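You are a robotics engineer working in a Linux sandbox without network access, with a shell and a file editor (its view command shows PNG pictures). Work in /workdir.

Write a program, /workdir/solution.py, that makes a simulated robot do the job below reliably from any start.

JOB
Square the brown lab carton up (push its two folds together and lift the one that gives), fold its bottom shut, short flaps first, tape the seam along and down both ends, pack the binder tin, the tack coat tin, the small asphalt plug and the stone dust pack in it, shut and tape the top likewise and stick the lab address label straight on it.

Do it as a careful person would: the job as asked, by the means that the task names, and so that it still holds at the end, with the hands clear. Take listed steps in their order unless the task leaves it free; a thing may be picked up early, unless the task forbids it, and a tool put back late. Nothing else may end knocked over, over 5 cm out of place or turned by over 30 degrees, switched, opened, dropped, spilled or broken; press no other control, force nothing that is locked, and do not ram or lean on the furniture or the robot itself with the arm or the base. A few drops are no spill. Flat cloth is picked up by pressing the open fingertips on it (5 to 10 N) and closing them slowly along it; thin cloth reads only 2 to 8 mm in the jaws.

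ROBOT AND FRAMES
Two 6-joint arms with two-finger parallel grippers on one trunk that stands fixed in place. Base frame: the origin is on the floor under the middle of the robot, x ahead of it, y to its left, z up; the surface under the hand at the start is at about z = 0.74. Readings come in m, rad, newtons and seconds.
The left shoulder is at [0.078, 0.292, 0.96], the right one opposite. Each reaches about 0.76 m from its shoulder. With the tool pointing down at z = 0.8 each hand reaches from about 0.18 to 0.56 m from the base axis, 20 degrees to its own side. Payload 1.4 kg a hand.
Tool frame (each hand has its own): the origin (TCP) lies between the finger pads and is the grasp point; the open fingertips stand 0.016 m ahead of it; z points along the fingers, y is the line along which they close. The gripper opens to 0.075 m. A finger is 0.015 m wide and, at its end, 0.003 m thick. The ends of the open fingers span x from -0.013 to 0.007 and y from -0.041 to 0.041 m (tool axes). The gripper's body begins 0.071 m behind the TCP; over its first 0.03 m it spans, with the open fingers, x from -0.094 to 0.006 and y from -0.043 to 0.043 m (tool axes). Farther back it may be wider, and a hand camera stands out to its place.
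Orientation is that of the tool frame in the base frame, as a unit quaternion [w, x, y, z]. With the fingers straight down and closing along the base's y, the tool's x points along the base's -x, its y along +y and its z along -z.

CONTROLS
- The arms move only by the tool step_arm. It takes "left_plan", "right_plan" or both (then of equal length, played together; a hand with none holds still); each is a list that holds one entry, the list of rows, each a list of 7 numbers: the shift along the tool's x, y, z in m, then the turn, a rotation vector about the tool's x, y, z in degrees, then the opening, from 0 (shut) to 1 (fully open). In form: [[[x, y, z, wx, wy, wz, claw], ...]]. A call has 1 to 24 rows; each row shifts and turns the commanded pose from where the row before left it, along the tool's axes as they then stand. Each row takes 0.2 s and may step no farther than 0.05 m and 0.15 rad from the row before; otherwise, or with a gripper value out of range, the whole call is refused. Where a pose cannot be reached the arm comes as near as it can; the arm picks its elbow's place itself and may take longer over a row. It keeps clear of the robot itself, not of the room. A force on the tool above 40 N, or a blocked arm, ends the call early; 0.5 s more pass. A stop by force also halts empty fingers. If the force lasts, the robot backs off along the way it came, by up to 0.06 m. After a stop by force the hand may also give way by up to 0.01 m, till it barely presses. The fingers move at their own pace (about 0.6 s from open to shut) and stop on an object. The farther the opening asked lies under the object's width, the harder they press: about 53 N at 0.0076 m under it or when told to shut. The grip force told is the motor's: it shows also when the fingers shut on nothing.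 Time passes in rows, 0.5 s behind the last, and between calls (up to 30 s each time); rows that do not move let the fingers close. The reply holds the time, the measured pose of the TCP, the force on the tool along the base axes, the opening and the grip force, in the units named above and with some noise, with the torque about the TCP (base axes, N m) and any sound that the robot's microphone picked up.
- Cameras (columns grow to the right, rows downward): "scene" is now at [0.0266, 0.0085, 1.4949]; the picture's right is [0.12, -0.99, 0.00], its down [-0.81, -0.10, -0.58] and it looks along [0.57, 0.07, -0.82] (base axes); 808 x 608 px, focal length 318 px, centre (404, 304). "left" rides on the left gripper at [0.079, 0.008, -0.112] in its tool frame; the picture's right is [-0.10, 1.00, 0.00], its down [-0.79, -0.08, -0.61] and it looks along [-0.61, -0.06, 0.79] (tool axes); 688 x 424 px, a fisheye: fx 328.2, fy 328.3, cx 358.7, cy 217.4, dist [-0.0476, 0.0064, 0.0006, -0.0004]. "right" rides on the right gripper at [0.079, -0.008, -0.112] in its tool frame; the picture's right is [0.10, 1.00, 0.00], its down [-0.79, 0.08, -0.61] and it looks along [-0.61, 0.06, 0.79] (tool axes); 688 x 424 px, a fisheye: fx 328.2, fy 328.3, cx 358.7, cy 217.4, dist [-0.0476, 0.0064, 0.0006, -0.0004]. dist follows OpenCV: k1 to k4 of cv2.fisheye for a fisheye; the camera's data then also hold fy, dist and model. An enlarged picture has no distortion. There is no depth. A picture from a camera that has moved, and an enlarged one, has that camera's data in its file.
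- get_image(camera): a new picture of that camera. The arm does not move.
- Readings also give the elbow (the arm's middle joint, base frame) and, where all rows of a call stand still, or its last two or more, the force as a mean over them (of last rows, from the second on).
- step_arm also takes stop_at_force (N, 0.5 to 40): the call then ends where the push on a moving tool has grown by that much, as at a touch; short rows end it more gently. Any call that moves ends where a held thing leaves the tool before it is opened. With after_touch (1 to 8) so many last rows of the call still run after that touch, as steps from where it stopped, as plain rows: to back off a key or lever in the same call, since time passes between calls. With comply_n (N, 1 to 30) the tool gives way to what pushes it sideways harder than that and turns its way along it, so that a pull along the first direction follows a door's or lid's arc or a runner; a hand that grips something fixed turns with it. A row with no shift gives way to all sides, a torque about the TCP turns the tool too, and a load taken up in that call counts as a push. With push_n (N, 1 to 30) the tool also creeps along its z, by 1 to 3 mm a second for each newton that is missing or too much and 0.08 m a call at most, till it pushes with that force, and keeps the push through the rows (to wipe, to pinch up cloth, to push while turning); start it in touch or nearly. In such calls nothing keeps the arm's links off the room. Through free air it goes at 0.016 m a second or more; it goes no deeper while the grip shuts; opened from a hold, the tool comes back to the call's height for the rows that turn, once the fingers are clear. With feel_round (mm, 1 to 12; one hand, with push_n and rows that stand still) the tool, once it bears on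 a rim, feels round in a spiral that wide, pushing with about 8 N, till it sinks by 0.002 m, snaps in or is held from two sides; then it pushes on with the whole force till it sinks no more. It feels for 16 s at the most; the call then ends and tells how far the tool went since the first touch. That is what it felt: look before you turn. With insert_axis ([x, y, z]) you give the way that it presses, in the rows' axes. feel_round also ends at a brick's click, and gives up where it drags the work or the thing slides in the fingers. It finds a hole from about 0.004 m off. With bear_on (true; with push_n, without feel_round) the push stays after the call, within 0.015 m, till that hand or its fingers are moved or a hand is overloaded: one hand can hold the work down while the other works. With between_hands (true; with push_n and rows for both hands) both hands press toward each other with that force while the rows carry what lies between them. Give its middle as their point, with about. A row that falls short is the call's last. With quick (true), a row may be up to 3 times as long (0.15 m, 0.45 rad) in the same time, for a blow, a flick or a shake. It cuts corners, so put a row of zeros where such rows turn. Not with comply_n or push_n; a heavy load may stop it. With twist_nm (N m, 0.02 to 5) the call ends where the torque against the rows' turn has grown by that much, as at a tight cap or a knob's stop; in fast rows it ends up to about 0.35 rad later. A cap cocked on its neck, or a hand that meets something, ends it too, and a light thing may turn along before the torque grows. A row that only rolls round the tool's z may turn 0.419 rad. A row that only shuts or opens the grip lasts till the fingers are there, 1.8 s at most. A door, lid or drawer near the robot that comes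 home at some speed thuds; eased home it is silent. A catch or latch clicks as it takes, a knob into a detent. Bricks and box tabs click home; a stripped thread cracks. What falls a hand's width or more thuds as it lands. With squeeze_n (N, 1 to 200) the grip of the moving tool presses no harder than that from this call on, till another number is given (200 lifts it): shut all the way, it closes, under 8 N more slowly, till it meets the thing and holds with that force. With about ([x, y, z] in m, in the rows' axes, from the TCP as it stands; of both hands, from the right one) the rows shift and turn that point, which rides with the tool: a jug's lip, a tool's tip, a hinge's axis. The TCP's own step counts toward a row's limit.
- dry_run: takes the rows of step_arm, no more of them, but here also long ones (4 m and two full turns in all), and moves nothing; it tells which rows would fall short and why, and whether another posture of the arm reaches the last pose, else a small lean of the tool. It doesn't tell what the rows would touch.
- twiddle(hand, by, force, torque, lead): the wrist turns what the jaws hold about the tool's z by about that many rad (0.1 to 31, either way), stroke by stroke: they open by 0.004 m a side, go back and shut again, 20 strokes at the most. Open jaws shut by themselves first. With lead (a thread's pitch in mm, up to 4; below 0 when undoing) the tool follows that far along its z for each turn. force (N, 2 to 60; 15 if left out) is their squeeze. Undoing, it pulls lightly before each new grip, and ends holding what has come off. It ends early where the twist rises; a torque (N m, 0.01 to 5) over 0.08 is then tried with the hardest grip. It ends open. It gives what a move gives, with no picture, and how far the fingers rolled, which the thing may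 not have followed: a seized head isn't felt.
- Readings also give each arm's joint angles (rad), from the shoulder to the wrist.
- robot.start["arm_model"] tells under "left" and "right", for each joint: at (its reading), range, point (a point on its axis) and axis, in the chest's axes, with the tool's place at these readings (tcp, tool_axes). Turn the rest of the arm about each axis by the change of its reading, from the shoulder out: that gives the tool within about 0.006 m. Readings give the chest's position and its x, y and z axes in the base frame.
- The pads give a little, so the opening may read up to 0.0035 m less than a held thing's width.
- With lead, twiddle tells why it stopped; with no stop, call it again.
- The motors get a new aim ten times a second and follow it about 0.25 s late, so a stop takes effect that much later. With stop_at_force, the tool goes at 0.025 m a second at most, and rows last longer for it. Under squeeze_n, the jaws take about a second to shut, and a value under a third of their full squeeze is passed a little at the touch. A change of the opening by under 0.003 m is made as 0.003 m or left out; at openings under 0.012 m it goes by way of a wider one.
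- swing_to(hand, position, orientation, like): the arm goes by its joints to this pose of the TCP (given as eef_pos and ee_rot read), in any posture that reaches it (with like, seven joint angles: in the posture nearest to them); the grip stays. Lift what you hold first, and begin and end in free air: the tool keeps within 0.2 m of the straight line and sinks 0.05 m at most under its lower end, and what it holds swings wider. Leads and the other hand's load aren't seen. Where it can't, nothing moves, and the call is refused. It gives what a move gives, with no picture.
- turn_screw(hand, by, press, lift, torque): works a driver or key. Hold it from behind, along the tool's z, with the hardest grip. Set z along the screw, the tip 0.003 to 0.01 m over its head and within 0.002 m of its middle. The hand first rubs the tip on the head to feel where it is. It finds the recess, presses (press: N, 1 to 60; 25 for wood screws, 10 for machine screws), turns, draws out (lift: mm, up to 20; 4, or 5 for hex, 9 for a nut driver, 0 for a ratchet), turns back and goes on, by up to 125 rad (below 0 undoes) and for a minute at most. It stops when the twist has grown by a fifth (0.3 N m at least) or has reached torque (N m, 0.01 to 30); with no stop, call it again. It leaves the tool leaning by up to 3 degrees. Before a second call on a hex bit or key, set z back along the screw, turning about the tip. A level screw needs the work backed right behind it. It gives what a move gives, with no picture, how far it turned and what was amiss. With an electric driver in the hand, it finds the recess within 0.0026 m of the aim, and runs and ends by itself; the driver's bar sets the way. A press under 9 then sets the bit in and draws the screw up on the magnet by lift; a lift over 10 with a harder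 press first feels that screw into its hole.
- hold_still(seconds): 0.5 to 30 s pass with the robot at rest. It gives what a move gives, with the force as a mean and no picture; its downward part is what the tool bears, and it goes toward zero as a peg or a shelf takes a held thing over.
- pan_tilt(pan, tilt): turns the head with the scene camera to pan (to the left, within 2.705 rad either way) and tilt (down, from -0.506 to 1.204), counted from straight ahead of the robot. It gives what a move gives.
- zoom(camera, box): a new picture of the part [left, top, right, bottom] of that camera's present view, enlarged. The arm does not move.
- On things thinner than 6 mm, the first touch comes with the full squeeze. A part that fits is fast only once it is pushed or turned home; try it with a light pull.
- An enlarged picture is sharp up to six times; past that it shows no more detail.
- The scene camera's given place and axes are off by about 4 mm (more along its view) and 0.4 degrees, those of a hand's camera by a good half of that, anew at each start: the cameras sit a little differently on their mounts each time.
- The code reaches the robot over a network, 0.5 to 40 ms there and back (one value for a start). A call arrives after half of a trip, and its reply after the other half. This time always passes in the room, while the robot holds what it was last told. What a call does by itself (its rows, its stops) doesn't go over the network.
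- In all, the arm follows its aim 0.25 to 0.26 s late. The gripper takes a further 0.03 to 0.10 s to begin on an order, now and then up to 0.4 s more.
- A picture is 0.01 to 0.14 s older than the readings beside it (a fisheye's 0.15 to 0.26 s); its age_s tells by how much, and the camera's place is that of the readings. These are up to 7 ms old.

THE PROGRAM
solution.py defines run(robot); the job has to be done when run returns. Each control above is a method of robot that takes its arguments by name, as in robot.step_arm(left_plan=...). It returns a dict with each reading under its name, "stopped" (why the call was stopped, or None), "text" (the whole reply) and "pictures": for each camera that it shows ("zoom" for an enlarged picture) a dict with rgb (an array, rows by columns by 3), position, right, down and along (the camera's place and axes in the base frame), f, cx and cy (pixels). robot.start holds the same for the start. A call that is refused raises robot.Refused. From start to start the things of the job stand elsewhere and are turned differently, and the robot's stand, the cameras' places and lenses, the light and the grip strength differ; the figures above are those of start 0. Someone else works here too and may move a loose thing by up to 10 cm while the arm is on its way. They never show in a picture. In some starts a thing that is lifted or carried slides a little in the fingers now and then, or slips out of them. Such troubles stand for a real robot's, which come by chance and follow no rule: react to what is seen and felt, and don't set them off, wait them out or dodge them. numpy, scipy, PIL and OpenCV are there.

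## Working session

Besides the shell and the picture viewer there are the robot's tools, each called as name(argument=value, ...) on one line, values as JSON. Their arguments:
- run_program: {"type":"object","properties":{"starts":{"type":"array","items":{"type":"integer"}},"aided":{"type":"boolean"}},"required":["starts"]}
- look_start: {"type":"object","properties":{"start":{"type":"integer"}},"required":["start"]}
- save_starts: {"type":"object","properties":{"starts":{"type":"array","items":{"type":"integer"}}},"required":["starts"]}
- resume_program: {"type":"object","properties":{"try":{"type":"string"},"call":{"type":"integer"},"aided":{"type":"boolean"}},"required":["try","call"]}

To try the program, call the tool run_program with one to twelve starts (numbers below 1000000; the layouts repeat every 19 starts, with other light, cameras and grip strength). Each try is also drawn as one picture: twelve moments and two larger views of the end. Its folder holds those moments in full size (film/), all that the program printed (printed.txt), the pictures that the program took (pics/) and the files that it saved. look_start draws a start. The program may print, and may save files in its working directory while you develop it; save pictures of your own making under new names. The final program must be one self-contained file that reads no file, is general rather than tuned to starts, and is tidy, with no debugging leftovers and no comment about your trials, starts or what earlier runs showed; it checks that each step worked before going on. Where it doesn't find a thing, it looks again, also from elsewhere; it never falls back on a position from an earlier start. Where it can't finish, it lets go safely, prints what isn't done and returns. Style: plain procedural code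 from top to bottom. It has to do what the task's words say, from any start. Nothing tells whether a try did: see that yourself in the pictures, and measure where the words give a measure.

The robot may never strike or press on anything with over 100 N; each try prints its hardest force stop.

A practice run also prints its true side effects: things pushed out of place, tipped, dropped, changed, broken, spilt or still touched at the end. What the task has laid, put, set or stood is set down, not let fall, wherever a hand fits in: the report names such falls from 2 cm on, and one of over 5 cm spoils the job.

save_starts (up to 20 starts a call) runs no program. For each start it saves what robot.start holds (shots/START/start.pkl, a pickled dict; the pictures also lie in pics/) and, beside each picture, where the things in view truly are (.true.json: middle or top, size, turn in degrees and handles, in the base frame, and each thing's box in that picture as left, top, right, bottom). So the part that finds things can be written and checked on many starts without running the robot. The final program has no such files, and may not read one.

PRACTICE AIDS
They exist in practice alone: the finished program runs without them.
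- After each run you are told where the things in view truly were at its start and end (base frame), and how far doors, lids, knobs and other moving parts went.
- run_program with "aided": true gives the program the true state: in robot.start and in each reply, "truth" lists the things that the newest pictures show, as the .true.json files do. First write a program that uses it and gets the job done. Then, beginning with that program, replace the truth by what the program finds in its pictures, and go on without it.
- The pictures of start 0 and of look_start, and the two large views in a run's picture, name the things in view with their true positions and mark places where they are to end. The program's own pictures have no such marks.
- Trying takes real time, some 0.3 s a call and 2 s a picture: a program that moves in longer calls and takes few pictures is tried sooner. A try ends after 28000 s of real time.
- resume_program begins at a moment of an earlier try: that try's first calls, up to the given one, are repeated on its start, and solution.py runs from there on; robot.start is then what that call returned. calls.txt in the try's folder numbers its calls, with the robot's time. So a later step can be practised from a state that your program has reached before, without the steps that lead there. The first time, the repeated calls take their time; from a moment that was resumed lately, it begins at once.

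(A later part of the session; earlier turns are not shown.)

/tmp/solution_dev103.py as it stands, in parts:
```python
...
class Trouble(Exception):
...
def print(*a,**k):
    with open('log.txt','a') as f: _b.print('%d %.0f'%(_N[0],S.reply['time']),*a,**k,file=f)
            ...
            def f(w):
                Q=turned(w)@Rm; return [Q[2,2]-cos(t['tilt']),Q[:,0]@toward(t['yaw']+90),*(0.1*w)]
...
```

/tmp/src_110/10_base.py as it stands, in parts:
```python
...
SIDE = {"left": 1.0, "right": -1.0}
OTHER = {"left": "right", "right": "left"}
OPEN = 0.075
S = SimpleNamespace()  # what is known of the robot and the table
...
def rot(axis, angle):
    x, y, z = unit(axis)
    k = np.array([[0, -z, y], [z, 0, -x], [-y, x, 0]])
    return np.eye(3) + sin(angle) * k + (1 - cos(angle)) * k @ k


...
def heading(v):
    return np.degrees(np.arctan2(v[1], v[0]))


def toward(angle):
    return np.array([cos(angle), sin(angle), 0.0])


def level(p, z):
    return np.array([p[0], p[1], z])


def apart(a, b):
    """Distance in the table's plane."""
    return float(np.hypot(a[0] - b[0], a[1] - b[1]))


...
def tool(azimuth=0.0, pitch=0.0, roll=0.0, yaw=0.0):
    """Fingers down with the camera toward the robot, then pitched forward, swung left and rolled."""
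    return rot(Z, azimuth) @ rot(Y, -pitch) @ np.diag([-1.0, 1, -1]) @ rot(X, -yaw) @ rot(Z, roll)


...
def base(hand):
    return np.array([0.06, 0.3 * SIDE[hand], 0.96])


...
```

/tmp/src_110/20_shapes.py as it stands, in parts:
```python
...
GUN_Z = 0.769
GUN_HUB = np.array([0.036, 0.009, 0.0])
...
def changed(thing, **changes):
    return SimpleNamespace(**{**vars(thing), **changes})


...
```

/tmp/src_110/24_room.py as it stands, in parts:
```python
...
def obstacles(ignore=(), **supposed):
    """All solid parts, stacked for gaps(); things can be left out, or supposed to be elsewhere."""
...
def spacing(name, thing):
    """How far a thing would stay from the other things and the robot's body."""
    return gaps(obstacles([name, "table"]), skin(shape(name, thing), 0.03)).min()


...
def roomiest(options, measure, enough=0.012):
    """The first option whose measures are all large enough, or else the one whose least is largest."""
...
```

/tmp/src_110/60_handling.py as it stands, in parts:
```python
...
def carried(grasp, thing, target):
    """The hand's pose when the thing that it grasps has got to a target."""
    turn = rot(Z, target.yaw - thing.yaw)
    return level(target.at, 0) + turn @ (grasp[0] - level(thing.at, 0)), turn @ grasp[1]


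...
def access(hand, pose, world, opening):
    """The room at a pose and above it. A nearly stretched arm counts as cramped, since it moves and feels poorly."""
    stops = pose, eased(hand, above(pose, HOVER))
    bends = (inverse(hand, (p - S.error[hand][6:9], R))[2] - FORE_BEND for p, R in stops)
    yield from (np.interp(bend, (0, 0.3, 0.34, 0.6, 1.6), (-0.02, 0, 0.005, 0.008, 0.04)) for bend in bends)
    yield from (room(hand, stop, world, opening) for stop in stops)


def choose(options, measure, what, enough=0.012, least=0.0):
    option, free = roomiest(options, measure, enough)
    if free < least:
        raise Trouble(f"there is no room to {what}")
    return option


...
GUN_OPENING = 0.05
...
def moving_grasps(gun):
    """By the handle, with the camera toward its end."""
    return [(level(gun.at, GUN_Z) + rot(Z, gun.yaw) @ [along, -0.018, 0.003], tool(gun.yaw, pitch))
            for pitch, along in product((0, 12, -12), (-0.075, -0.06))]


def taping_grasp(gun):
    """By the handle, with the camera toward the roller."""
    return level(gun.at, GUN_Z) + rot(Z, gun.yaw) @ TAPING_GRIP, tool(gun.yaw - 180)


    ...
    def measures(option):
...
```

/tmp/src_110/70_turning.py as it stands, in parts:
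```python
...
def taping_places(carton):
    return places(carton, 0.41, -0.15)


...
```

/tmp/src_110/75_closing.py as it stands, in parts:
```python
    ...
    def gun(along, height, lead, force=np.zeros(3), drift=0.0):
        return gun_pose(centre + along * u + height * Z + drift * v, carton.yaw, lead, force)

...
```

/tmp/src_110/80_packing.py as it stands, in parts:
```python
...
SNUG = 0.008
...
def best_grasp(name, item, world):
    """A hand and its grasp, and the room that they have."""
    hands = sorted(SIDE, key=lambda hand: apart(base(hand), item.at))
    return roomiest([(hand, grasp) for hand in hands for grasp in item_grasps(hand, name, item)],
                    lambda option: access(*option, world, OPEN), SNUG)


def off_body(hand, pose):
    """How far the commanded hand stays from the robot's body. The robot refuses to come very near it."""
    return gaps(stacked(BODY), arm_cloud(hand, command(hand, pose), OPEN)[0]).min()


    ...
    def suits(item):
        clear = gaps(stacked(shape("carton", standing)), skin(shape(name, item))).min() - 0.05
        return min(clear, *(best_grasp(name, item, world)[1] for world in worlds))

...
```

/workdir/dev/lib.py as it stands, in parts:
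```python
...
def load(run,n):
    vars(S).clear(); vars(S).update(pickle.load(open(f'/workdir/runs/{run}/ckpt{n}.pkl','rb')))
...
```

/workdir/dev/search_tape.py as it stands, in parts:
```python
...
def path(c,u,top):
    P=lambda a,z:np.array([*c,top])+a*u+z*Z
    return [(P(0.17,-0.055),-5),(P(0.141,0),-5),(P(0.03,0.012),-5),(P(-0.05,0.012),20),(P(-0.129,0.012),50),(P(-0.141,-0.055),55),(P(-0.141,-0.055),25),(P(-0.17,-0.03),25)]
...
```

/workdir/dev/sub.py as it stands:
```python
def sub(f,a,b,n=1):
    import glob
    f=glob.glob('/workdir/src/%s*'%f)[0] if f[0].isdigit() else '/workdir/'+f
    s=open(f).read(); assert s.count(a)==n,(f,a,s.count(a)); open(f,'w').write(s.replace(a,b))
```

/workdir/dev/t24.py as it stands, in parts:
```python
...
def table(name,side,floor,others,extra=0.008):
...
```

```bash
cd /workdir; sed -n 95,255p src/40_finding.py; cat runs/110_start254/printed.txt | head -20; cat runs/110_start258/printed.txt | head
```

```text
    pivot = GUN_HUB * (name == "gun")

    def thing(n):
        return SimpleNamespace(at=n[:2] - (rot(Z, n[2]) @ pivot)[:2], yaw=n[2], tilt=tilt)

    def fitted(start):
        order = -1 if tilt and (rot(Z, start[2]) @ rot(X, tilt))[:, 2] @ view.R[:, 2] > 0 else 1
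        return match(view, colour, lambda n: placed(looks.parts[::order], level(thing(n).at, z), rot(Z, n[2]) @ rot(X, tilt)),
                     start, [0.012, 0.012, 8 * bool(turns)], others, looks.paints[::order])

    middle = guess.at[:2] + (rot(Z, guess.yaw) @ pivot)[:2]
    starts = [(*middle, guess.yaw + turn) for turn in turns] if turns else [(*middle + k * away, guess.yaw) for k in (0, -1, 1)]
    fit = max(map(fitted, starts), key=lambda fit: fit.score)
    if name == "gun" and picture.camera == "scene" and fit.visible < 0.55:
        fit.numbers[2] = guess.yaw  # the handle is hidden, and the hub doesn't tell the turn
    shows = fit.visible > (0.2 if name == "gun" or fit.share > (0.76 if name == PACK else 0.88) else 0.45)
    stands_out = fit.share > (0.55 if name == "label" else 0.65) and fit.around < 0.75
    plain = not tilt or fit.visible > 0.7 and fit.share > 0.75
    return (thing(fit.numbers), fit.score) if shows and stands_out and plain and on_table(fit.numbers) else None


def refine(name, picture, guess):
    """A small thing's place from one picture, or None. After a mishap it may have tipped over."""
    tilts = (0, 90, 180) if name in ITEMS and S.failures else [tilt_of(guess)]
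    fits = [fit for tilt in tilts if (fit := fit_thing(name, picture, guess, tilt))]
    return max(fits, key=lambda fit: fit[1] * (1.15 if fit[0].tilt == tilt_of(guess) else 1), default=[None])[0]


def search(name, picture):
    """A first guess of a small thing's place from a picture of the whole table."""
    colour, z = LOOKS[name].colour, LOOKS[name].z
    others = [other for other in S.things if other != name and (name, other) != ("label", "feeder")]
    if name == "label":
        return SimpleNamespace(at=blob(picture, colour, z, 0.048, others), yaw=0.0)
    if name != "gun":
        return SimpleNamespace(at=blob(picture, colour, z, 0.035 if name == PACK else 0.028, others), yaw=0.0)
    hub = blob(picture, "gun", GUN_Z, 0.054, others)
    yaws, scores = np.arange(-180, 180, 2.0), 0
    for paint, ends in (("red", ([-0.15, -0.018, 0], [-0.04, -0.018, 0])), ("orange", ([0.105, -0.008, 0], [0.135, -0.03, 0]))):
        points = np.array([hub + (np.linspace(*ends, 12) - GUN_HUB) @ rot(Z, yaw).T for yaw in yaws])
        scores += sample(picture, likeness(picture.rgb, table_colour(picture), paint), points).mean(1)
    yaw = yaws[scores.argmax()]
    return SimpleNamespace(at=hub - rot(Z, yaw) @ GUN_HUB, yaw=yaw)


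def note(name, thing):
    if name == "label":
        thing.yaw = (thing.yaw + 90) % 180 - 90
        S.things["feeder"] = changed(thing, at=thing.at + 0.026 * toward(thing.yaw)[:2])
    S.things[name] = thing
    return thing


def seen_from_head(name, guess):
    for _ in range(3):
        thing = refine(name, close_up(level(guess.at, LOOKS[name].z), LOOKS[name].radius), guess)
        if not thing or apart(thing.at, guess.at) < 0.02:
            return thing
        guess = thing
    return None


def seen_from_hands(name):
    """Search the table with the hands' cameras, first near where the thing was."""
    regions = [np.array([x, side * y, TABLE]) for side, (x, y) in product((1, -1), ((0.55, 0.42), (0.55, 0.15), (0.35, 0.52)))]
    if name in S.things:
        regions = sorted(regions + [level(S.things[name].at, TABLE)], key=lambda region: apart(region, S.things[name].at))
    for region in regions:
        hand = nearer_hand(region)
        stop = next(viewpoints(hand, region, unit([-0.3, 0.2 * SIDE[hand], 1]), 0.28, 0.38), None)
        if stop:
            park(OTHER[hand])
            travel({hand: stop})
            wait(0.5)
            picture = photo(hand)
            thing = refine(name, picture, search(name, picture))
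            if thing and apart(thing.at, region) < 0.25:
                return thing
    return None


def locate(name):
    """Find a small thing anew: where it was, elsewhere on the table, or hidden from the head."""
    survey()
    thing = name in S.things and seen_from_head(name, S.things[name])
    thing = thing or seen_from_head(name, search(name, S.overview)) or seen_from_hands(name)
    if not thing:
        raise Trouble(f"the {name} was not found")
    return note(name, thing)


def survey():
    """With the arms out of the way, note the small things that have been moved."""
    park()
    S.overview = photo("scene")
    for name in [name for name in LOOKS if name in S.things]:
        known = S.things[name]
        thing = refine(name, S.overview, known)
        if not thing or apart(thing.at, known.at) > 0.012:
            guess = search(name, S.overview)
            if apart(guess.at, known.at) < 0.13 and (thing := seen_from_head(name, guess)):
                note(name, thing)


def see_carton(*guesses):
    """Fit the carton's place, and its fold angle while no flaps hold it square; keep the guess that fits best.
    With one end shut its outline is the same any way up, so the first guess and an unchanged place count more."""
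    guesses = guesses or [S.things["carton"]]
    centre = carton_centre(guesses[0])
    view = aimed(close_up(centre, 0.3), centre, 0.34)

    def fitted(guess):
        loose = guess.fold > FLAT and not any(guess.upper + guess.lower)
        fit = match(view, "card", lambda n: shape("carton", changed(guess, at=n[:2], yaw=n[2], fold=n[3])),
                    [*guess.at[:2], guess.yaw, guess.fold], [0.016, 0.016, 5, 6 * loose], ["gun"])
        fit.score *= (1.04 if guess is guesses[0] else 1) * (0.9 if apart(fit.numbers, guess.at) > 0.025 else 1)
        return fit, changed(guess, at=fit.numbers[:2], yaw=fit.numbers[2], fold=fit.numbers[3])

    left, right, near, far = guesses[0].upper
    half_done = [changed(guesses[0], upper=upper) for upper in ((60, 60, near, far), (left, right, near, 25), (left, right, near, 45))]
    for options in (guesses, half_done):
        fit, carton = max(map(fitted, options), key=lambda pair: pair[0].score)
        labelled = carton.stance == "upright" and carton.upper == SHUT
        if fit.share > (0.72 if labelled else 0.85) and fit.visible > 0.35:
            return note("carton", carton)
    raise Trouble("the carton is not seen as it should be")


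def find_flat_carton():
    values, grid = table_map(S.overview, "bare card", TABLE + 0.012, ["poster", "gun"])
    solid = cv2.morphologyEx(np.uint8(values > 0.5), cv2.MORPH_OPEN, np.ones((7, 7), np.uint8))
    count, labels, stats, _ = cv2.connectedComponentsWithStats(cv2.dilate(solid, np.ones((5, 5), np.uint8)))
    if count < 2:
        raise Trouble("the flat carton is not in view")
    points = grid[labels == 1 + stats[1:, cv2.CC_STAT_AREA].argmax()]
    way = np.linalg.eigh(np.cov(points[:, :2].T))[1][:, 1]
    see_carton(SimpleNamespace(at=points.mean(0)[:2], yaw=heading(way) % 180 - 180, stance="lying", fold=FLAT,
                               upper=(0, 0, 0, 0), lower=(0, 0, 0, 0)))


def look_round():
    """Find the table and what the head sees on it."""
    park()
    S.overview, S.things = photo("scene"), {name: S.things[name] for name in S.things if name == "poster"}
    S.table = find_table(S.overview)
    if "poster" not in S.things:
        note("poster", find_poster(S.overview))
    for name in ("gun", "carton", "label", *ITEMS):
        if name == "carton":
            find_flat_carton()
        elif thing := seen_from_head(name, search(name, S.overview)):
            note(name, thing)


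def find_things():
    look_round()
    for name in LOOKS:
        if name not in S.things:
            locate(name)


pack: the move was stopped: stopped in row 4 (right hand): the held thing left the tool; the commanded pose is now the measured one
withdraw: the stone dust pack slipped out of the fingers
tape_seam: the move was stopped: stopped in row 15 (right hand): the held thing left the tool; the commanded pose is now the measured one
withdraw: the gun slipped out of the fingers
tape_seam: a hand is held up
tape_seam: a hand is held up
tape_seam: a hand is held up
tape_seam: a hand is held up
tape_seam: a hand is held up
tape_seam: a hand is held up
tape_seam: a hand is held up
Not done: tape its top; stick the label on it; put the tape gun back
pack: the binder tin is no longer where it was
return_gun: the move was stopped: stopped in row 6 (right hand): the held thing left the tool; the commanded pose is now the measured one
withdraw: the gun slipped out of the fingers
```

```bash
cd /workdir; cat > /tmp/guncov.py <<'EOF'
exec(open('/workdir/dev/lib.py').read())
import time,glob,os
print([r for r in sorted(os.listdir('/workdir/runs')) if os.path.exists(f'/workdir/runs/{r}/ckpt19.pkl')][-14:])
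for run in ['103_start218','103_start219','103_start222','103_start223','103_start224','103_start225','103_start226','103_start227','103_start230','103_start231','103_start232','103_start236']:
    out=[]
    for n in (12,19):
        try: load(run,n)
        except Exception as e: continue
        c=S.things['carton']; g=S.things['gun']
        w=obstacles(carton=taping_places(c)[0])
        out.append((g.at.round(2),round(g.yaw),round(1000*min(access('right',taping_grasp(g),w,GUN_OPENING)))))
    print(run,out,np.round(S.table,2), S.gun_home.at.round(2), round(S.gun_home.yaw))
load('103_start226',19); S.things['carton']=taping_places(S.things['carton'])[0]
rng=np.random.default_rng(0)
def grasps(gun,styles):
    return [(level(gun.at, GUN_Z) + rot(Z, gun.yaw) @ [along, -0.018, 0.003], tool(gun.yaw+turn, pitch)) for (turn,pitch), along in product(styles, (-0.075, -0.06))]
A=[(0,0),(0,12),(0,-12)]; B=A+[(180,0),(180,15),(180,-12)]; C=B+[(0,25),(180,30),(0,40),(180,45),(0,-25),(180,-25)]
cnt=np.zeros(5); bad=[]
while cnt[0]<300:
    g=SimpleNamespace(at=np.array([rng.uniform(.22,.56),rng.uniform(-.7,-.3)]),yaw=rng.uniform(-180,180))
    hub=g.at+(rot(Z,g.yaw)@GUN_HUB)[:2]
    if spacing('gun',g)<0.003 or hub[0]<S.table[0]+0.03 or hub[1]<S.table[2]+0.03: continue
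    w=obstacles(gun=g); cnt[0]+=1
    cnt[1]+=min(access('right',taping_grasp(g),w,GUN_OPENING))>0.002
    r=[roomiest(grasps(g,s),lambda gr:access('right',gr,w,GUN_OPENING))[1] for s in (A,B,C)]
    cnt[2:]+=np.array(r)>0.001
    if r[2]<=0.001: bad.append((g.at.round(2).tolist(),round(g.yaw),round(r[2]*1000)))
print(cnt); print(bad)
g=SimpleNamespace(at=np.array([0.478,-0.671]),yaw=82); w=obstacles(gun=g)
print([(s,round(1000*max(min(access('right',gr,w,GUN_OPENING)) for gr in grasps(g,[s])))) for s in C])
EOF
timeout 500 python3 /tmp/guncov.py
```

```text
['099_start216', '099_start217', '103_start218', '103_start219', '103_start222', '103_start223', '103_start224', '103_start225', '103_start226', '103_start227', '103_start230', '103_start231', '103_start232', '103_start236']
103_start218 [(array([ 0.37, -0.58]), 37, 14), (array([ 0.38, -0.58]), 38, 14)] [ 0.26  0.96 -0.65  0.75] [ 0.46 -0.28] 11
103_start219 [(array([ 0.41, -0.53]), 45, 14), (array([ 0.41, -0.54]), 45, 14)] [ 0.13  0.83 -0.6   0.8 ] [ 0.32 -0.22] 3
103_start222 [(array([ 0.3 , -0.59]), 31, 14), (array([ 0.3, -0.6]), 29, 14)] [ 0.12  0.82 -0.64  0.76] [ 0.32 -0.26] 13
103_start223 [(array([ 0.21, -0.65]), 13, 14), (array([ 0.2 , -0.65]), 13, 14)] [ 0.17  0.87 -0.8   0.6 ] [ 0.36 -0.39] 9
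103_start224 [(array([ 0.31, -0.59]), 30, 14), (array([ 0.3, -0.6]), 28, 14)] [ 0.17  0.87 -0.64  0.76] [ 0.36 -0.28] 10
103_start225 [(array([ 0.3 , -0.59]), 29, 14), (array([ 0.3, -0.6]), 29, 14)] [ 0.22  0.92 -0.64  0.76] [ 0.41 -0.27] 10
103_start226 [(array([ 0.23, -0.69]), 28, 14), (array([ 0.25, -0.62]), -78, -261)] [ 0.17  0.87 -0.75  0.65] [ 0.36 -0.33] 12
103_start227 [(array([ 0.2 , -0.61]), 28, 14), (array([ 0.19, -0.61]), 28, 14)] [ 0.12  0.82 -0.75  0.65] [ 0.31 -0.37] 11
103_start230 [(array([ 0.41, -0.54]), 45, 14), (array([ 0.41, -0.54]), 44, 14)] [ 0.12  0.82 -0.6   0.8 ] [ 0.31 -0.22] 11
103_start231 [(array([ 0.2 , -0.61]), 28, 14), (array([ 0.19, -0.62]), 28, 14)] [ 0.12  0.82 -0.75  0.65] [ 0.32 -0.34] 6
103_start232 [(array([ 0.32, -0.63]), 44, 14), (array([ 0.32, -0.62]), 44, 14)] [ 0.21  0.91 -0.7   0.7 ] [ 0.41 -0.32] 13
103_start236 [(array([ 0.26, -0.62]), 36, 14), (array([ 0.26, -0.63]), 36, 14)] [ 0.17  0.87 -0.7   0.7 ] [ 0.41 -0.35] 2
[300. 121. 177. 240. 270.]
[([0.51, -0.69], 83, -30), ([0.52, -0.61], 44, -30), ([0.54, -0.52], 93, -9), ([0.54, -0.65], 82, -30), ([0.52, -0.61], -135, -30), ([0.54, -0.65], 131, -9), ([0.56, -0.57], -114, -30), ([0.51, -0.6], -129, -12), ([0.41, -0.7], 98, -9), ([0.44, -0.33], -157, -2), ([0.47, -0.36], -130, -2), ([0.55, -0.5], 91, -9), ([0.41, -0.7], 77, -9), ([0.56, -0.59], 119, -9), ([0.54, -0.54], -121, -5), ([0.39, -0.37], -102, -1), ([0.48, -0.37], -87, -1), ([0.31, -0.36], -83, 0), ([0.52, -0.63], -126, -30), ([0.33, -0.34], -84, -1), ([0.47, -0.63], 68, -30), ([0.55, -0.67], 101, -30), ([0.54, -0.69], -156, -30), ([0.51, -0.65], 89, -30), ([0.5, -0.66], 149, -9), ([0.53, -0.54], 115, -3), ([0.52, -0.61], -168, -9), ([0.51, -0.7], 60, -30), ([0.5, -0.36], -142, 0), ([0.54, -0.58], 92, -30)]
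[((0, 0), -30), ((0, 12), -55), ((0, -12), -30), ((180, 0), -30), ((180, 15), -30), ((180, -12), -30), ((0, 25), -93), ((180, 30), -30), ((0, 40), -150), ((180, 45), -30), ((0, -25), -30), ((180, -25), -60)]
```

```bash
cd /workdir; sed -n 100,222p src/10_base.py
```

```text
HIGH = np.array([2.583, 2.059, 3.054, 1.535, 1.535, 2.059])
UPPER, FORE, FORE_BEND, WRIST, HAND, CRANK = 0.2639, 0.2522, 0.2402, 0.074, 0.1662, 0.044
STIFFNESS = np.array([80, 80, 80, 10, 10, 10.0])  # of the motors, N m per rad
GIVE = np.array([0, 0.0015, 0.0015, 0.012, 0.012, 0.012])  # between motor and link, rad per N m


def base(hand):
    return np.array([0.06, 0.3 * SIDE[hand], 0.96])


def nearer_hand(place):
    return "left" if place[1] > 0 else "right"


def chain(hand, q):
    """The tool's pose, and a point and an axis for each joint."""
    out = np.array([np.cos(q[0]), np.sin(q[0]), 0.0])
    side = np.array([-out[1], out[0], 0.0])
    pitch = q[1] + q[2] + q[3]
    upper, fore, last, below = (out * np.sin(a) + Z * np.cos(a)
                                for a in (q[1], q[1] + q[2] - FORE_BEND, pitch, pitch + np.pi / 2))
    shoulder = base(hand) + 0.02 * out
    elbow = shoulder + UPPER * upper
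    wrist = elbow + FORE * fore
    knuckle = wrist + WRIST * last
    z = last * np.cos(q[4]) + side * np.sin(q[4])
    x = below * np.cos(q[5]) + cross(z, below) * np.sin(q[5])
    return ((knuckle + HAND * z + CRANK * x, axes(x, z)),
            np.array([base(hand), shoulder, elbow, wrist, knuckle, knuckle]),
            np.array([Z, side, side, side, -below, z]))


def forward(hand, q):
    return chain(hand, q)[0]


def inverse(hand, pose):
    """Joint angles for a pose; beyond its reach the arm is left stretched."""
    p, R = pose
    x, z = R[:, 0], R[:, 2]
    knuckle = p - HAND * z - CRANK * x - base(hand)
    azimuth = np.arctan2(knuckle[1], knuckle[0])
    out = np.array([np.cos(azimuth), np.sin(azimuth), 0.0])
    yaw = np.arcsin(np.clip(z[1] * out[0] - z[0] * out[1], -1, 1))
    pitch = (np.arctan2(z @ out, z[2]) + np.pi / 4) % (2 * np.pi) - np.pi / 4
    below = out * np.cos(pitch) - Z * np.sin(pitch)
    roll = np.arctan2(x @ cross(z, below), x @ below)
    a, b = knuckle @ out - 0.02 - WRIST * np.sin(pitch), knuckle[2] - WRIST * np.cos(pitch)
    bend = np.arccos(np.clip((a * a + b * b - UPPER ** 2 - FORE ** 2) / (2 * UPPER * FORE), -1, 1))
    shoulder = np.arctan2(a, b) - np.arctan2(FORE * np.sin(bend), UPPER + FORE * np.cos(bend))
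    return np.array([azimuth, shoulder, bend + FORE_BEND, pitch - shoulder - bend - FORE_BEND, yaw, roll])


def levers(hand, q, point):
    """How a point on the hand moves with each joint, a row per joint."""
    _, origins, pivots = chain(hand, q)
    return np.cross(pivots, point - origins)


def sag(hand, q):
    """How far each link hangs off its motor under the arm's own weight."""
    (p, R), origins, pivots = chain(hand, q)
    centres = np.array([origins[1:3].mean(0), origins[2:4].mean(0), origins[4], p + R @ [-0.03, 0, -0.1]])
    carried = np.array([[1, 1, .35, .65]] * 2 + [[0, 1, .35, .65], [0, 0, .35, .65]] + [[0, 0, 0, .65]] * 2)
    moments = carried @ centres - carried.sum(1)[:, None] * origins
    return -9.81 * GIVE * (pivots[:, 0] * moments[:, 1] - pivots[:, 1] * moments[:, 0])


def true_pose(hand, q, error):
    """Where the tool is when the motors read q, given the six joints' and the base's errors."""
    p, R = forward(hand, q + error[:6] + sag(hand, q))
    return p + error[6:9], R


def motor_angles(hand, pose):
    """What the motors must read for the tool to be truly at a pose."""
    q = inverse(hand, (pose[0] - S.error[hand][6:9], pose[1]))
    return q - S.error[hand][:6] - sag(hand, q)


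def freedom(hand, pose):
    """How far the nearest joint is from its limit; below zero the pose is out of reach."""
    q = inverse(hand, (pose[0] - S.error[hand][6:9], pose[1]))
    stretch = 0.5 * (q[2] - FORE_BEND - 0.15)
    q = q - S.error[hand][:6]
    return min((q - LOW).min(), (HIGH - q).min(), stretch)


def eased(hand, pose):
    """Where the wrist can't bend far enough for a pose, the fingers' pitch gives way and their place stays."""
    p, R = pose
    for _ in range(6):
        q = inverse(hand, (p - S.error[hand][6:9], R)) - S.error[hand][:6]
        if q[3] < HIGH[3] - 0.035:
            break
        R = turned(0.65 * (q[3] - HIGH[3] + 0.04) * np.array([np.sin(q[0]), -np.cos(q[0]), 0])) @ R
    return p, R


def pushing(hand, pose, force, point=None):
    """The aim that makes the soft arm, resting at a pose, push with a force at a point (the fingertips).
    An aim too far off would count as a blocked arm, which limits the force."""
    point = tip_of(pose) if point is None else point
    q = inverse(hand, eased(hand, pose))
    bend = levers(hand, q, point) @ force * (1 / STIFFNESS + GIVE)
    way, bias = bend @ levers(hand, q, pose[0]), command(hand, pose)[0] - pose[0]
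    far = np.linalg.norm(way) + 1e-9
    return forward(hand, q + bend * min(1, np.clip(0.098 - bias @ way / far, 0.08, 0.1) / far))


def tip_of(pose):
    return pose[0] + 0.016 * pose[1][:, 2]


def tip_at(point, R, offset=(0, 0, 0)):
    """The pose that puts the fingertips, or a spot beside them in tool axes, at a point."""
    return point - R @ (np.asarray(offset) + 0.016 * Z), R


def moved(pose, shift):
    return pose[0] + shift, pose[1]
```

```bash
cd /workdir; ls runs/110_start254/ runs/110_start254/film; grep -n -i "gun\|tape" runs/103_start226/log.txt | sed -n 1,60p | cut -c1-200
```

```text
runs/110_start254/:
calls.txt
film
film.png
pics
printed.txt
solution.py

runs/110_start254/film:
00_0s.png
01_118s.png
02_252s.png
03_496s.png
04_619s.png
05_811s.png
06_888s.png
07_1051s.png
08_1131s.png
09_1170s.png
10_1183s.png
11_1209s.png
2:8 7   seen scene gun err [-0.4 -0.8] -0.4 share 0.98 vis 1.00
13:66 67   seen scene gun err [-6.1 -0.4] 0.2 share 0.97 vis 1.00
23:74 67 == step 3 move the tape gun aside cpu 9
24:76 67   seen scene gun err [0.9 2.5] -0.3 share 0.63 vis 1.00
25:76 67   choose put the gun down [(0.22 -0.69 28) [[ 0.284 -0.364  0.772] z[ 0.2   0.04 -0.98]]] 14
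26:79 72   seen right gun err [2.1 1.5] -0.3 share 0.50 vis 0.00
27:94 97   seen scene gun err [0.6 4.6] 0.0 share 0.99 vis 0.38
62:221 377 == step 12 tape its bottom cpu 21
63:226 383   seen scene gun err [0.6 4.6] 0.0 share 0.99 vis 0.38
69:241 408   seen right gun err [-9.1 -0.5] -0.5 share 0.67 vis 0.48
73:254 429   choose tape the left wall [0 92 -0.02 -0.012 -10] 29
74:254 429   choose tape the seam 0.02 73
96:313 542   taped scene True
97:316 547   taped left True
98:319 553   taped right True
100:324 559   seen scene gun err [12.6 61.5] 75.0 share 0.99 vis 0.38
154:579 1001 == step 19 tape its top cpu 42
155:584 1007   seen scene gun err [12.6 61.5] 75.0 share 0.99 vis 0.38
161:600 1036   seen right gun err [-10.8  21.8] -37.0 share 0.99 vis 0.38
162:600 1036 tape_seam: the gun is no longer where it was
163:605 1045   seen scene gun err [-8.2 25.5] -37.0 share 0.99 vis 0.41
166:610 1051   seen right gun err [-7.9 -1.7] 0.2 share 0.98 vis 0.61
167:610 1051 tape_seam: the gun is no longer where it was
168:614 1056   seen scene gun err [1.1 3.6] 0.2 share 0.99 vis 0.41
171:619 1061   seen right gun err [-8.9 -1.2] -0.0 share 0.68 vis 0.47
175:634 1083   choose tape the left wall [14 85 -0.02 0.035 -20] 15
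176:634 1083   choose tape the seam 0.02 79
198:692 1196   taped scene True
199:696 1204   taped left True
200:699 1209   taped right True
209:745 1299 == step 21 put the tape gun back cpu 49
215:760 1326   seen scene gun err [0.4 3.7] -0.0 share 0.99 vis 0.40
216:760 1326   choose put the gun down [(0.36 -0.33 12) [[ 0.179 -0.732  0.772] z[ 0.19  0.09 -0.98]]] 14
217:763 1330   seen right gun err [-2.6  0.3] -0.0 share 0.50 vis 0.00
218:783 1356   seen scene gun err [1.2 2.1] 0.2 share 0.63 vis 1.00
```

```bash
cd /workdir; cp -r src /tmp/src_110b; cat > /tmp/edit1.py <<'EOF'
import sys; sys.path.insert(0,'/workdir/dev')
from sub import sub
# --- items: the other hand may put it down
sub('80','''def best_grasp(name, item, world):
    """A hand and its grasp, and the room that they have."""
    hands = sorted(SIDE, key=lambda hand: apart(base(hand), item.at))
''','''def best_grasp(name, item, world, hands=SIDE):
    """A hand and its grasp, and the room that they have."""
    hands = sorted(hands, key=lambda hand: apart(base(hand), item.at))
''')
sub('80','''    def measures(target):
        yield spacing(name, target) - 0.025
        yield from access(hand, carried(grasp, item, target), world, OPEN)
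        yield off_body(hand, carried(grasp, item, target)) - 0.015
        yield suits(target)

    swing = heading(item.at - base(hand)[:2])
    target = choose((changed(item, at=spot, yaw=item.yaw + heading(spot - base(hand)[:2]) - swing + turn)
                     for spot, turn in product(np.array(spots), (0, 30, -30, 60, -60))),
                    measures, f"put the {name} down", SNUG)
''','''    def measures(option):
        hand, grasp, target = option
        yield spacing(name, target) - 0.025
        yield from access(hand, carried(grasp, item, target), world, OPEN)
        yield off_body(hand, carried(grasp, item, target)) - 0.015
        yield suits(target)

    def swing(hand, spot):
        return heading(spot - base(hand)[:2]) - heading(item.at - base(hand)[:2])

    other, free = best_grasp(name, item, world, [OTHER[hand]])
    takers = [(hand, grasp)] + [other] * bool(free > 0.004)
    hand, grasp, target = choose(((hand, grasp, changed(item, at=spot, yaw=item.yaw + swing(hand, spot) + turn))
                                  for (hand, grasp), spot, turn in product(takers, np.array(spots), (0, 30, -30, 60, -60))),
                                 measures, f"put the {name} down", SNUG)
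''')
sub('80','''        spots = product(np.arange(0.5, 0.66, 0.05), np.r_[-0.55:-0.36:0.06, 0.16:0.5:0.06])
''','''        spots = product(np.arange(0.5, 0.66, 0.05), np.r_[-0.55:-0.36:0.06, 0.16:0.5:0.06])
        if S.failures:
            spots = product(np.arange(0.44, 0.69, 0.03), np.r_[-0.61:-0.33:0.03, 0.16:0.53:0.03])
''')
sub('90','''        elif step is not stick_label:
            break
''','''        elif step is keep_in_reach:  # only a precaution
            undone.remove(what)
        elif step is not stick_label:
            break
''')
EOF
python3 /tmp/edit1.py; cat runs/110_start249/printed.txt; grep -n "def swing" src/*.py; sed -n 1,40p dev/mock2.py | cut -c1-220
```

```text
keep_in_reach: the small asphalt plug is no longer where it was
keep_in_reach: there is no room to put the small asphalt plug down
keep_in_reach: there is no room to put the small asphalt plug down
keep_in_reach: there is no room to put the small asphalt plug down
keep_in_reach: there is no room to put the small asphalt plug down
keep_in_reach: there is no room to put the small asphalt plug down
keep_in_reach: there is no room to put the small asphalt plug down
keep_in_reach: there is no room to put the small asphalt plug down
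Not done: keep the small asphalt plug within reach; keep the stone dust pack within reach; square the carton up; stand it bottom up; fold its bottom shut; tape its bottom; turn it over; pack the binder tin; pack the stone dust pack; pack the tack coat tin; pack the small asphalt plug; fold its top shut; tape its top; stick the label on it; put the tape gun back
src/26_motion.py:53:def swing(hand, goal):
src/80_packing.py:132:    def swing(hand, spot):
"""kinematic mock of the real program: python3 dev/mock2.py 0 1 2 ... ; perception is replaced by the truth"""
import sys,glob,pickle,time,traceback,collections,numpy as np
sys.path.insert(0,'/workdir/dev')
from layouts import truth
np.set_printoptions(precision=3,suppress=True,linewidth=200)
for f in sorted(glob.glob('/workdir/src/[0-9]*.py')): exec(compile(open(f).read(),f,'exec'))
NAMES={'gun':'red tape gun','label':'lab address label'}
def cloud3(*a):
    p,l,j=arm_cloud(*a); return np.vstack([p,l]),np.r_[np.zeros(len(p)),np.full(len(l),0.036)],j
class Mock:
    class Refused(Exception): pass
    def __init__(s,n):
        s.start=pickle.load(open(f'/workdir/shots/{n}/start.pkl','rb')); s.T=truth(n)
        f=f'/workdir/runs/070_start{n}/b.pkl'
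        if n in(4,8,13,17): s.T.update({t['name']:t for t in pickle.load(open(f,'rb'))['truth']})
        if n==15: s.T['red tape gun']=dict(centre=[0.37,-0.275,0.769],yaw=10)
        s.r={k:v for k,v in s.start.items() if k not in('pictures','truth')}; s.P={h:read_pose(s.r,h) for h in SIDE}; s.low={}; s.calls=0; s.pics=0
    def reply(s,dt=0.0,**k):
        s.r['time']+=dt; s.calls+=1
        for h in SIDE: s.r[h+'_eef_pos']=list(s.P[h][0]); s.r[h+'_ee_rot']=list(np.roll(Rotation.from_matrix(s.P[h][1]).as_quat(),1))
        return {**s.r,'text':'','stopped':None,**k}
    def mark(s,what,value):
        names=[f.name for f in traceback.extract_stack() if '/src/' in f.filename and f.name not in('run','attempt','play','ask','move','shift','travel','<listcomp>','park','settle','grip')]
        key=('/'.join(names[-2:]),what)
        s.low[key]=min(s.low.get(key,1),value)
    def step_arm(s,**kw):
        pl={h:kw[h+'_plan'][0] for h in SIDE if h+'_plan' in kw}; n=len(next(iter(pl.values())))
        assert all(len(r)==n for r in pl.values()) and 1<=n<=24
        for i in range(n):
            for h,rows in pl.items():
                r=np.array(rows[i]); assert np.linalg.norm(r[:3])<=0.05 and np.linalg.norm(np.radians(r[3:6]))<=0.15 and 0<=r[6]<=1
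                p,R=s.P[h]; s.P[h]=(p+R@r[:3],R@turned(np.radians(r[3:6]))); s.r[h+'_grip_width']=max(0.075*r[6],s.between(h))
                if CHECK and (i%2 or i==n-1):
                    pts,rad,_=cloud3(h,s.P[h] if not NOISE else true_pose(h,inverse(h,s.P[h]),S.error[h]),s.r[h+'_grip_width']+0.008*(s.between(h)>0))
                    s.mark(h+' body',(gaps(stacked(BODY),pts)-rad).min())
                    for name,th in S.things.items():
                        if name!='carton' and not(NOISE and any(f.name in('take','take_label','drag_item') for f in traceback.extract_stack()) and name!='feeder') and name not in [l.name for l in S.held.values() if l]: s
            if CHECK and (i%2 or i==n-1):
                d=raw_arms(s.P,False); fr=[x for x in traceback.extract_stack() if '/src/' in x.filename]
                s.mark('arms'+(' L%d %s'%([x for x in fr if x.name in('tape_seam','lay_label','fold_short_flaps','fold_long_flap','carry_carton') or x is fr[1]][-1].lineno,nearest(s.P)) if d<0.003 else ''),d)
```

```bash
cd /workdir; cat > /tmp/edit2.py <<'EOF'
import sys; sys.path.insert(0,'/workdir/dev')
from sub import sub
sub('80','''    def swing(hand, spot):
        return heading(spot - base(hand)[:2]) - heading(item.at - base(hand)[:2])
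''','''    def sweep(hand, spot):
        return heading(spot - base(hand)[:2]) - heading(item.at - base(hand)[:2])
''')
sub('80','item.yaw + swing(hand, spot) + turn','item.yaw + sweep(hand, spot) + turn')
sub('60','''    """By the handle, with the camera toward its end."""
    return [(level(gun.at, GUN_Z) + rot(Z, gun.yaw) @ [along, -0.018, 0.003], tool(gun.yaw, pitch))
            for pitch, along in product((0, 12, -12), (-0.075, -0.06))]
''','''    """By the handle, with the camera toward its end; after a mishap also the other way round, and more aslant."""
    styles = [(0, 0), (0, 12), (0, -12), (180, 0), (180, 15), (180, -12), (0, 25), (180, 30), (0, 40), (180, 45)]
    return [(level(gun.at, GUN_Z) + rot(Z, gun.yaw) @ [along, -0.018, 0.003], tool(gun.yaw + turn, pitch))
            for (turn, pitch), along in product(styles if S.failures else styles[:3], (-0.075, -0.06))]
''')
EOF
python3 /tmp/edit2.py
cat > /tmp/guncov2.py <<'EOF'
exec(open('/workdir/dev/lib.py').read())
import time
run=sys.argv[1]
load(run,12); S.things['carton']=taping_places(S.things['carton'])[0]; S.failures=1
rng=np.random.default_rng(int(sys.argv[2]))
front, _, right, _ = S.table
def stages(turns):
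    st=[SimpleNamespace(at=(base("right") + reach * toward(azimuth))[:2], yaw=azimuth + turn)
              for turn, reach, azimuth in product(turns,(0.3, 0.34, 0.38, 0.42), range(-75, 0, 8))]
    hubs = [(stage, stage.at + (rot(Z, stage.yaw) @ GUN_HUB)[:2]) for stage in st]
    return [stage for stage, (x, y) in sorted(hubs, key=lambda pair: max(pair[1][1], -0.58)) if x > front + 0.075 and y > right + 0.075]
n=0; res=[]
t0=time.time()
while n<40:
    g=SimpleNamespace(at=np.array([rng.uniform(.22,.54),rng.uniform(-.7,-.3)]),yaw=rng.uniform(-180,180))
    hub=g.at+(rot(Z,g.yaw)@GUN_HUB)[:2]
    if spacing('gun',g)<0.003 or hub[0]<front+0.03 or hub[1]<right+0.03: continue
    S.things['gun']=gun=g; here=obstacles()
    if min(access('right',taping_grasp(g),here,GUN_OPENING))>0.005: continue
    n+=1
    gs=[gr for gr in moving_grasps(g) if min(access('right',gr,here,GUN_OPENING))>0.001]
    def measures(option):
        target, grasp = option
        yield spacing("gun", target) - 0.02
        there = obstacles(gun=target)
        yield from access("right", carried(grasp, gun, target), there, GUN_OPENING)
        yield from access("right", taping_grasp(target), there, GUN_OPENING)
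    r=[roomiest(product(stages(t),gs),measures,0.006)[1] if gs else -1 for t in ((95,80,110),(95,80,110,130,155,180,60,205,230,260))]
    res.append(r)
    if r[0]<0.002: print(g.at.round(2),round(g.yaw),len(gs),np.round(np.array(r)*1000))
res=np.array(res); print(run,(res>0.002).mean(0),(res==-1).mean(0),time.time()-t0)
EOF
for r in 103_start226 103_start230 103_start232; do timeout 500 python3 /tmp/guncov2.py $r 1 > /tmp/gc_$r.txt 2>&1 & done; wait; tail -n 30 /tmp/gc_*.txt; nproc
```

```text
==> /tmp/gc_103_start226.txt <==
[ 0.38 -0.5 ] 91 0 [-1000 -1000]
[ 0.45 -0.37] -79 0 [-1000 -1000]
[ 0.38 -0.39] -74 0 [-1000 -1000]
[ 0.48 -0.68] -147 0 [-1000 -1000]
[ 0.46 -0.67] -120 0 [-1000 -1000]
103_start226 [0.875 0.875] [0.125 0.125] 3.152341604232788

==> /tmp/gc_103_start230.txt <==
[ 0.45 -0.37] -79 0 [-1000 -1000]
[ 0.38 -0.39] -74 0 [-1000 -1000]
[ 0.31 -0.32] 166 0 [-1000 -1000]
[ 0.45 -0.35] -162 0 [-1000 -1000]
[ 0.4  -0.33] -179 0 [-1000 -1000]
103_start230 [0.875 0.875] [0.125 0.125] 3.0670864582061768

==> /tmp/gc_103_start232.txt <==
[ 0.45 -0.37] -79 0 [-1000 -1000]
[ 0.49 -0.67] 117 0 [-1000 -1000]
[ 0.38 -0.39] -74 0 [-1000 -1000]
[ 0.49 -0.65] 84 0 [-1000 -1000]
[ 0.54 -0.6 ] 126 0 [-1000 -1000]
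103_start232 [0.875 0.875] [0.125 0.125] 2.160386800765991
2
```

```bash
cd /workdir; grep -n "def on_table" -A6 src/*.py; sed -n 1,30p src/40_finding.py; grep -n "drag_item\|drag_flat" src/*.py dev/*.py | cut -c1-150; python3 - <<'EOF'
from PIL import Image
import glob
fs=sorted(glob.glob('/workdir/runs/110_start254/pics/*'))
print([f.split('/')[-1] for f in fs if f.endswith('png')][-14:])
EOF
```

```text
src/40_finding.py:32:def on_table(places):
src/40_finding.py-33-    front, back, right, left = S.table
src/40_finding.py-34-    x, y = places[..., 0], places[..., 1]
src/40_finding.py-35-    return (x > front) & (x < back - 0.03) & (y > right + 0.03) & (y < left - 0.03)
src/40_finding.py-36-
src/40_finding.py-37-
src/40_finding.py-38-def blob(picture, colour, z, radius, ignore=()):
# ---------------------------------------------------------------- finding the things

def patch(centre, half, round_=False):
    return part(centre, np.eye(3), half, round_)


def look(colour, z, radius, parts, paints=(1,)):
    """A thing's colour, the height and radius to look at, and from the bottom up its parts that have the
    colour (1) or hide it (0)."""
    return SimpleNamespace(colour=colour, z=z, radius=radius, parts=parts, paints=paints)


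TIN = [patch(-0.018 * Z, (0.0268, 0.0268, 0), True), patch(-0.005 * Z, (0.0268, 0.0268, 0.013), True),
       patch(0.013 * Z, (0.0275, 0.0275, 0.005), True), patch(0.018 * Z, (0.0245, 0.0245, 0), True)]
LOOKS = {"gun": look("red", GUN_Z, 0.2, [patch((-0.089, -0.018, 0), (0.062, 0.0098, 0.0148)),
                                         patch(GUN_HUB + 0.0265 * Z, (0.036, 0.036, 0), True)], (1, 1)),
         "label": look("white", LABEL_Z, 0.11, [patch(0 * Z, (*LABEL / 2, 0))]),
         "binder tin": look("red", 0.758, 0.08, TIN, (0, 1, 0, 1)),
         "tack coat tin": look("blue", 0.758, 0.08, TIN, (0, 1, 0, 1)),
         "small asphalt plug": look("dark", 0.759, 0.08, [patch(0 * Z, ITEMS["small asphalt plug"][1], True)]),
         PACK: look("green", 0.757, 0.09, [patch(0 * Z, ITEMS[PACK][1]), patch(0.017 * Z, (0.028, 0.0185, 0))], (1, 0))}
MAP_STEP = 0.003


def table_map(picture, colour, z, ignore=()):
    """A colour's likeness seen from straight above, and the place of each cell."""
    grid = np.stack(np.meshgrid(np.arange(0.08, 1.1, MAP_STEP), np.arange(-0.9, 0.9, MAP_STEP), [z]), -1)[:, :, 0]
    image = likeness(picture.rgb, table_colour(picture), colour) * (1 - hidden(picture, ignore))
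    return sample(picture, image, grid), grid

src/65_squaring.py:18:def drag_flat_carton():
src/65_squaring.py:144:            drag_flat_carton()
src/80_packing.py:80:def drag_item(name):
src/80_packing.py:117:        if free > 0.004 or not drag_item(name):
src/90_run.py:35:         ("slide the flat carton into place", drag_flat_carton),
dev/mock2.py:37:                        if name!='carton' and not(NOISE and any(f.name in('take','take_label','drag_item') for f in traceback.extract_
dev/shove.py:17:                _d=drag_item
dev/shove.py:18:                def drag_item(nm): r=_d(nm); drags.append(1 if r else 0); return r
dev/shove.py:21:                drag_item=_d
['735_scene.png', '736_zoom.png', '739_right.png', '744_scene.png', '745_zoom.png', '746_zoom.png', '747_scene.png', '748_zoom.png', '751_right.png', '756_scene.png', '757_zoom.png', '758_scene.png', '759_zoom.png', '762_right.png']
```

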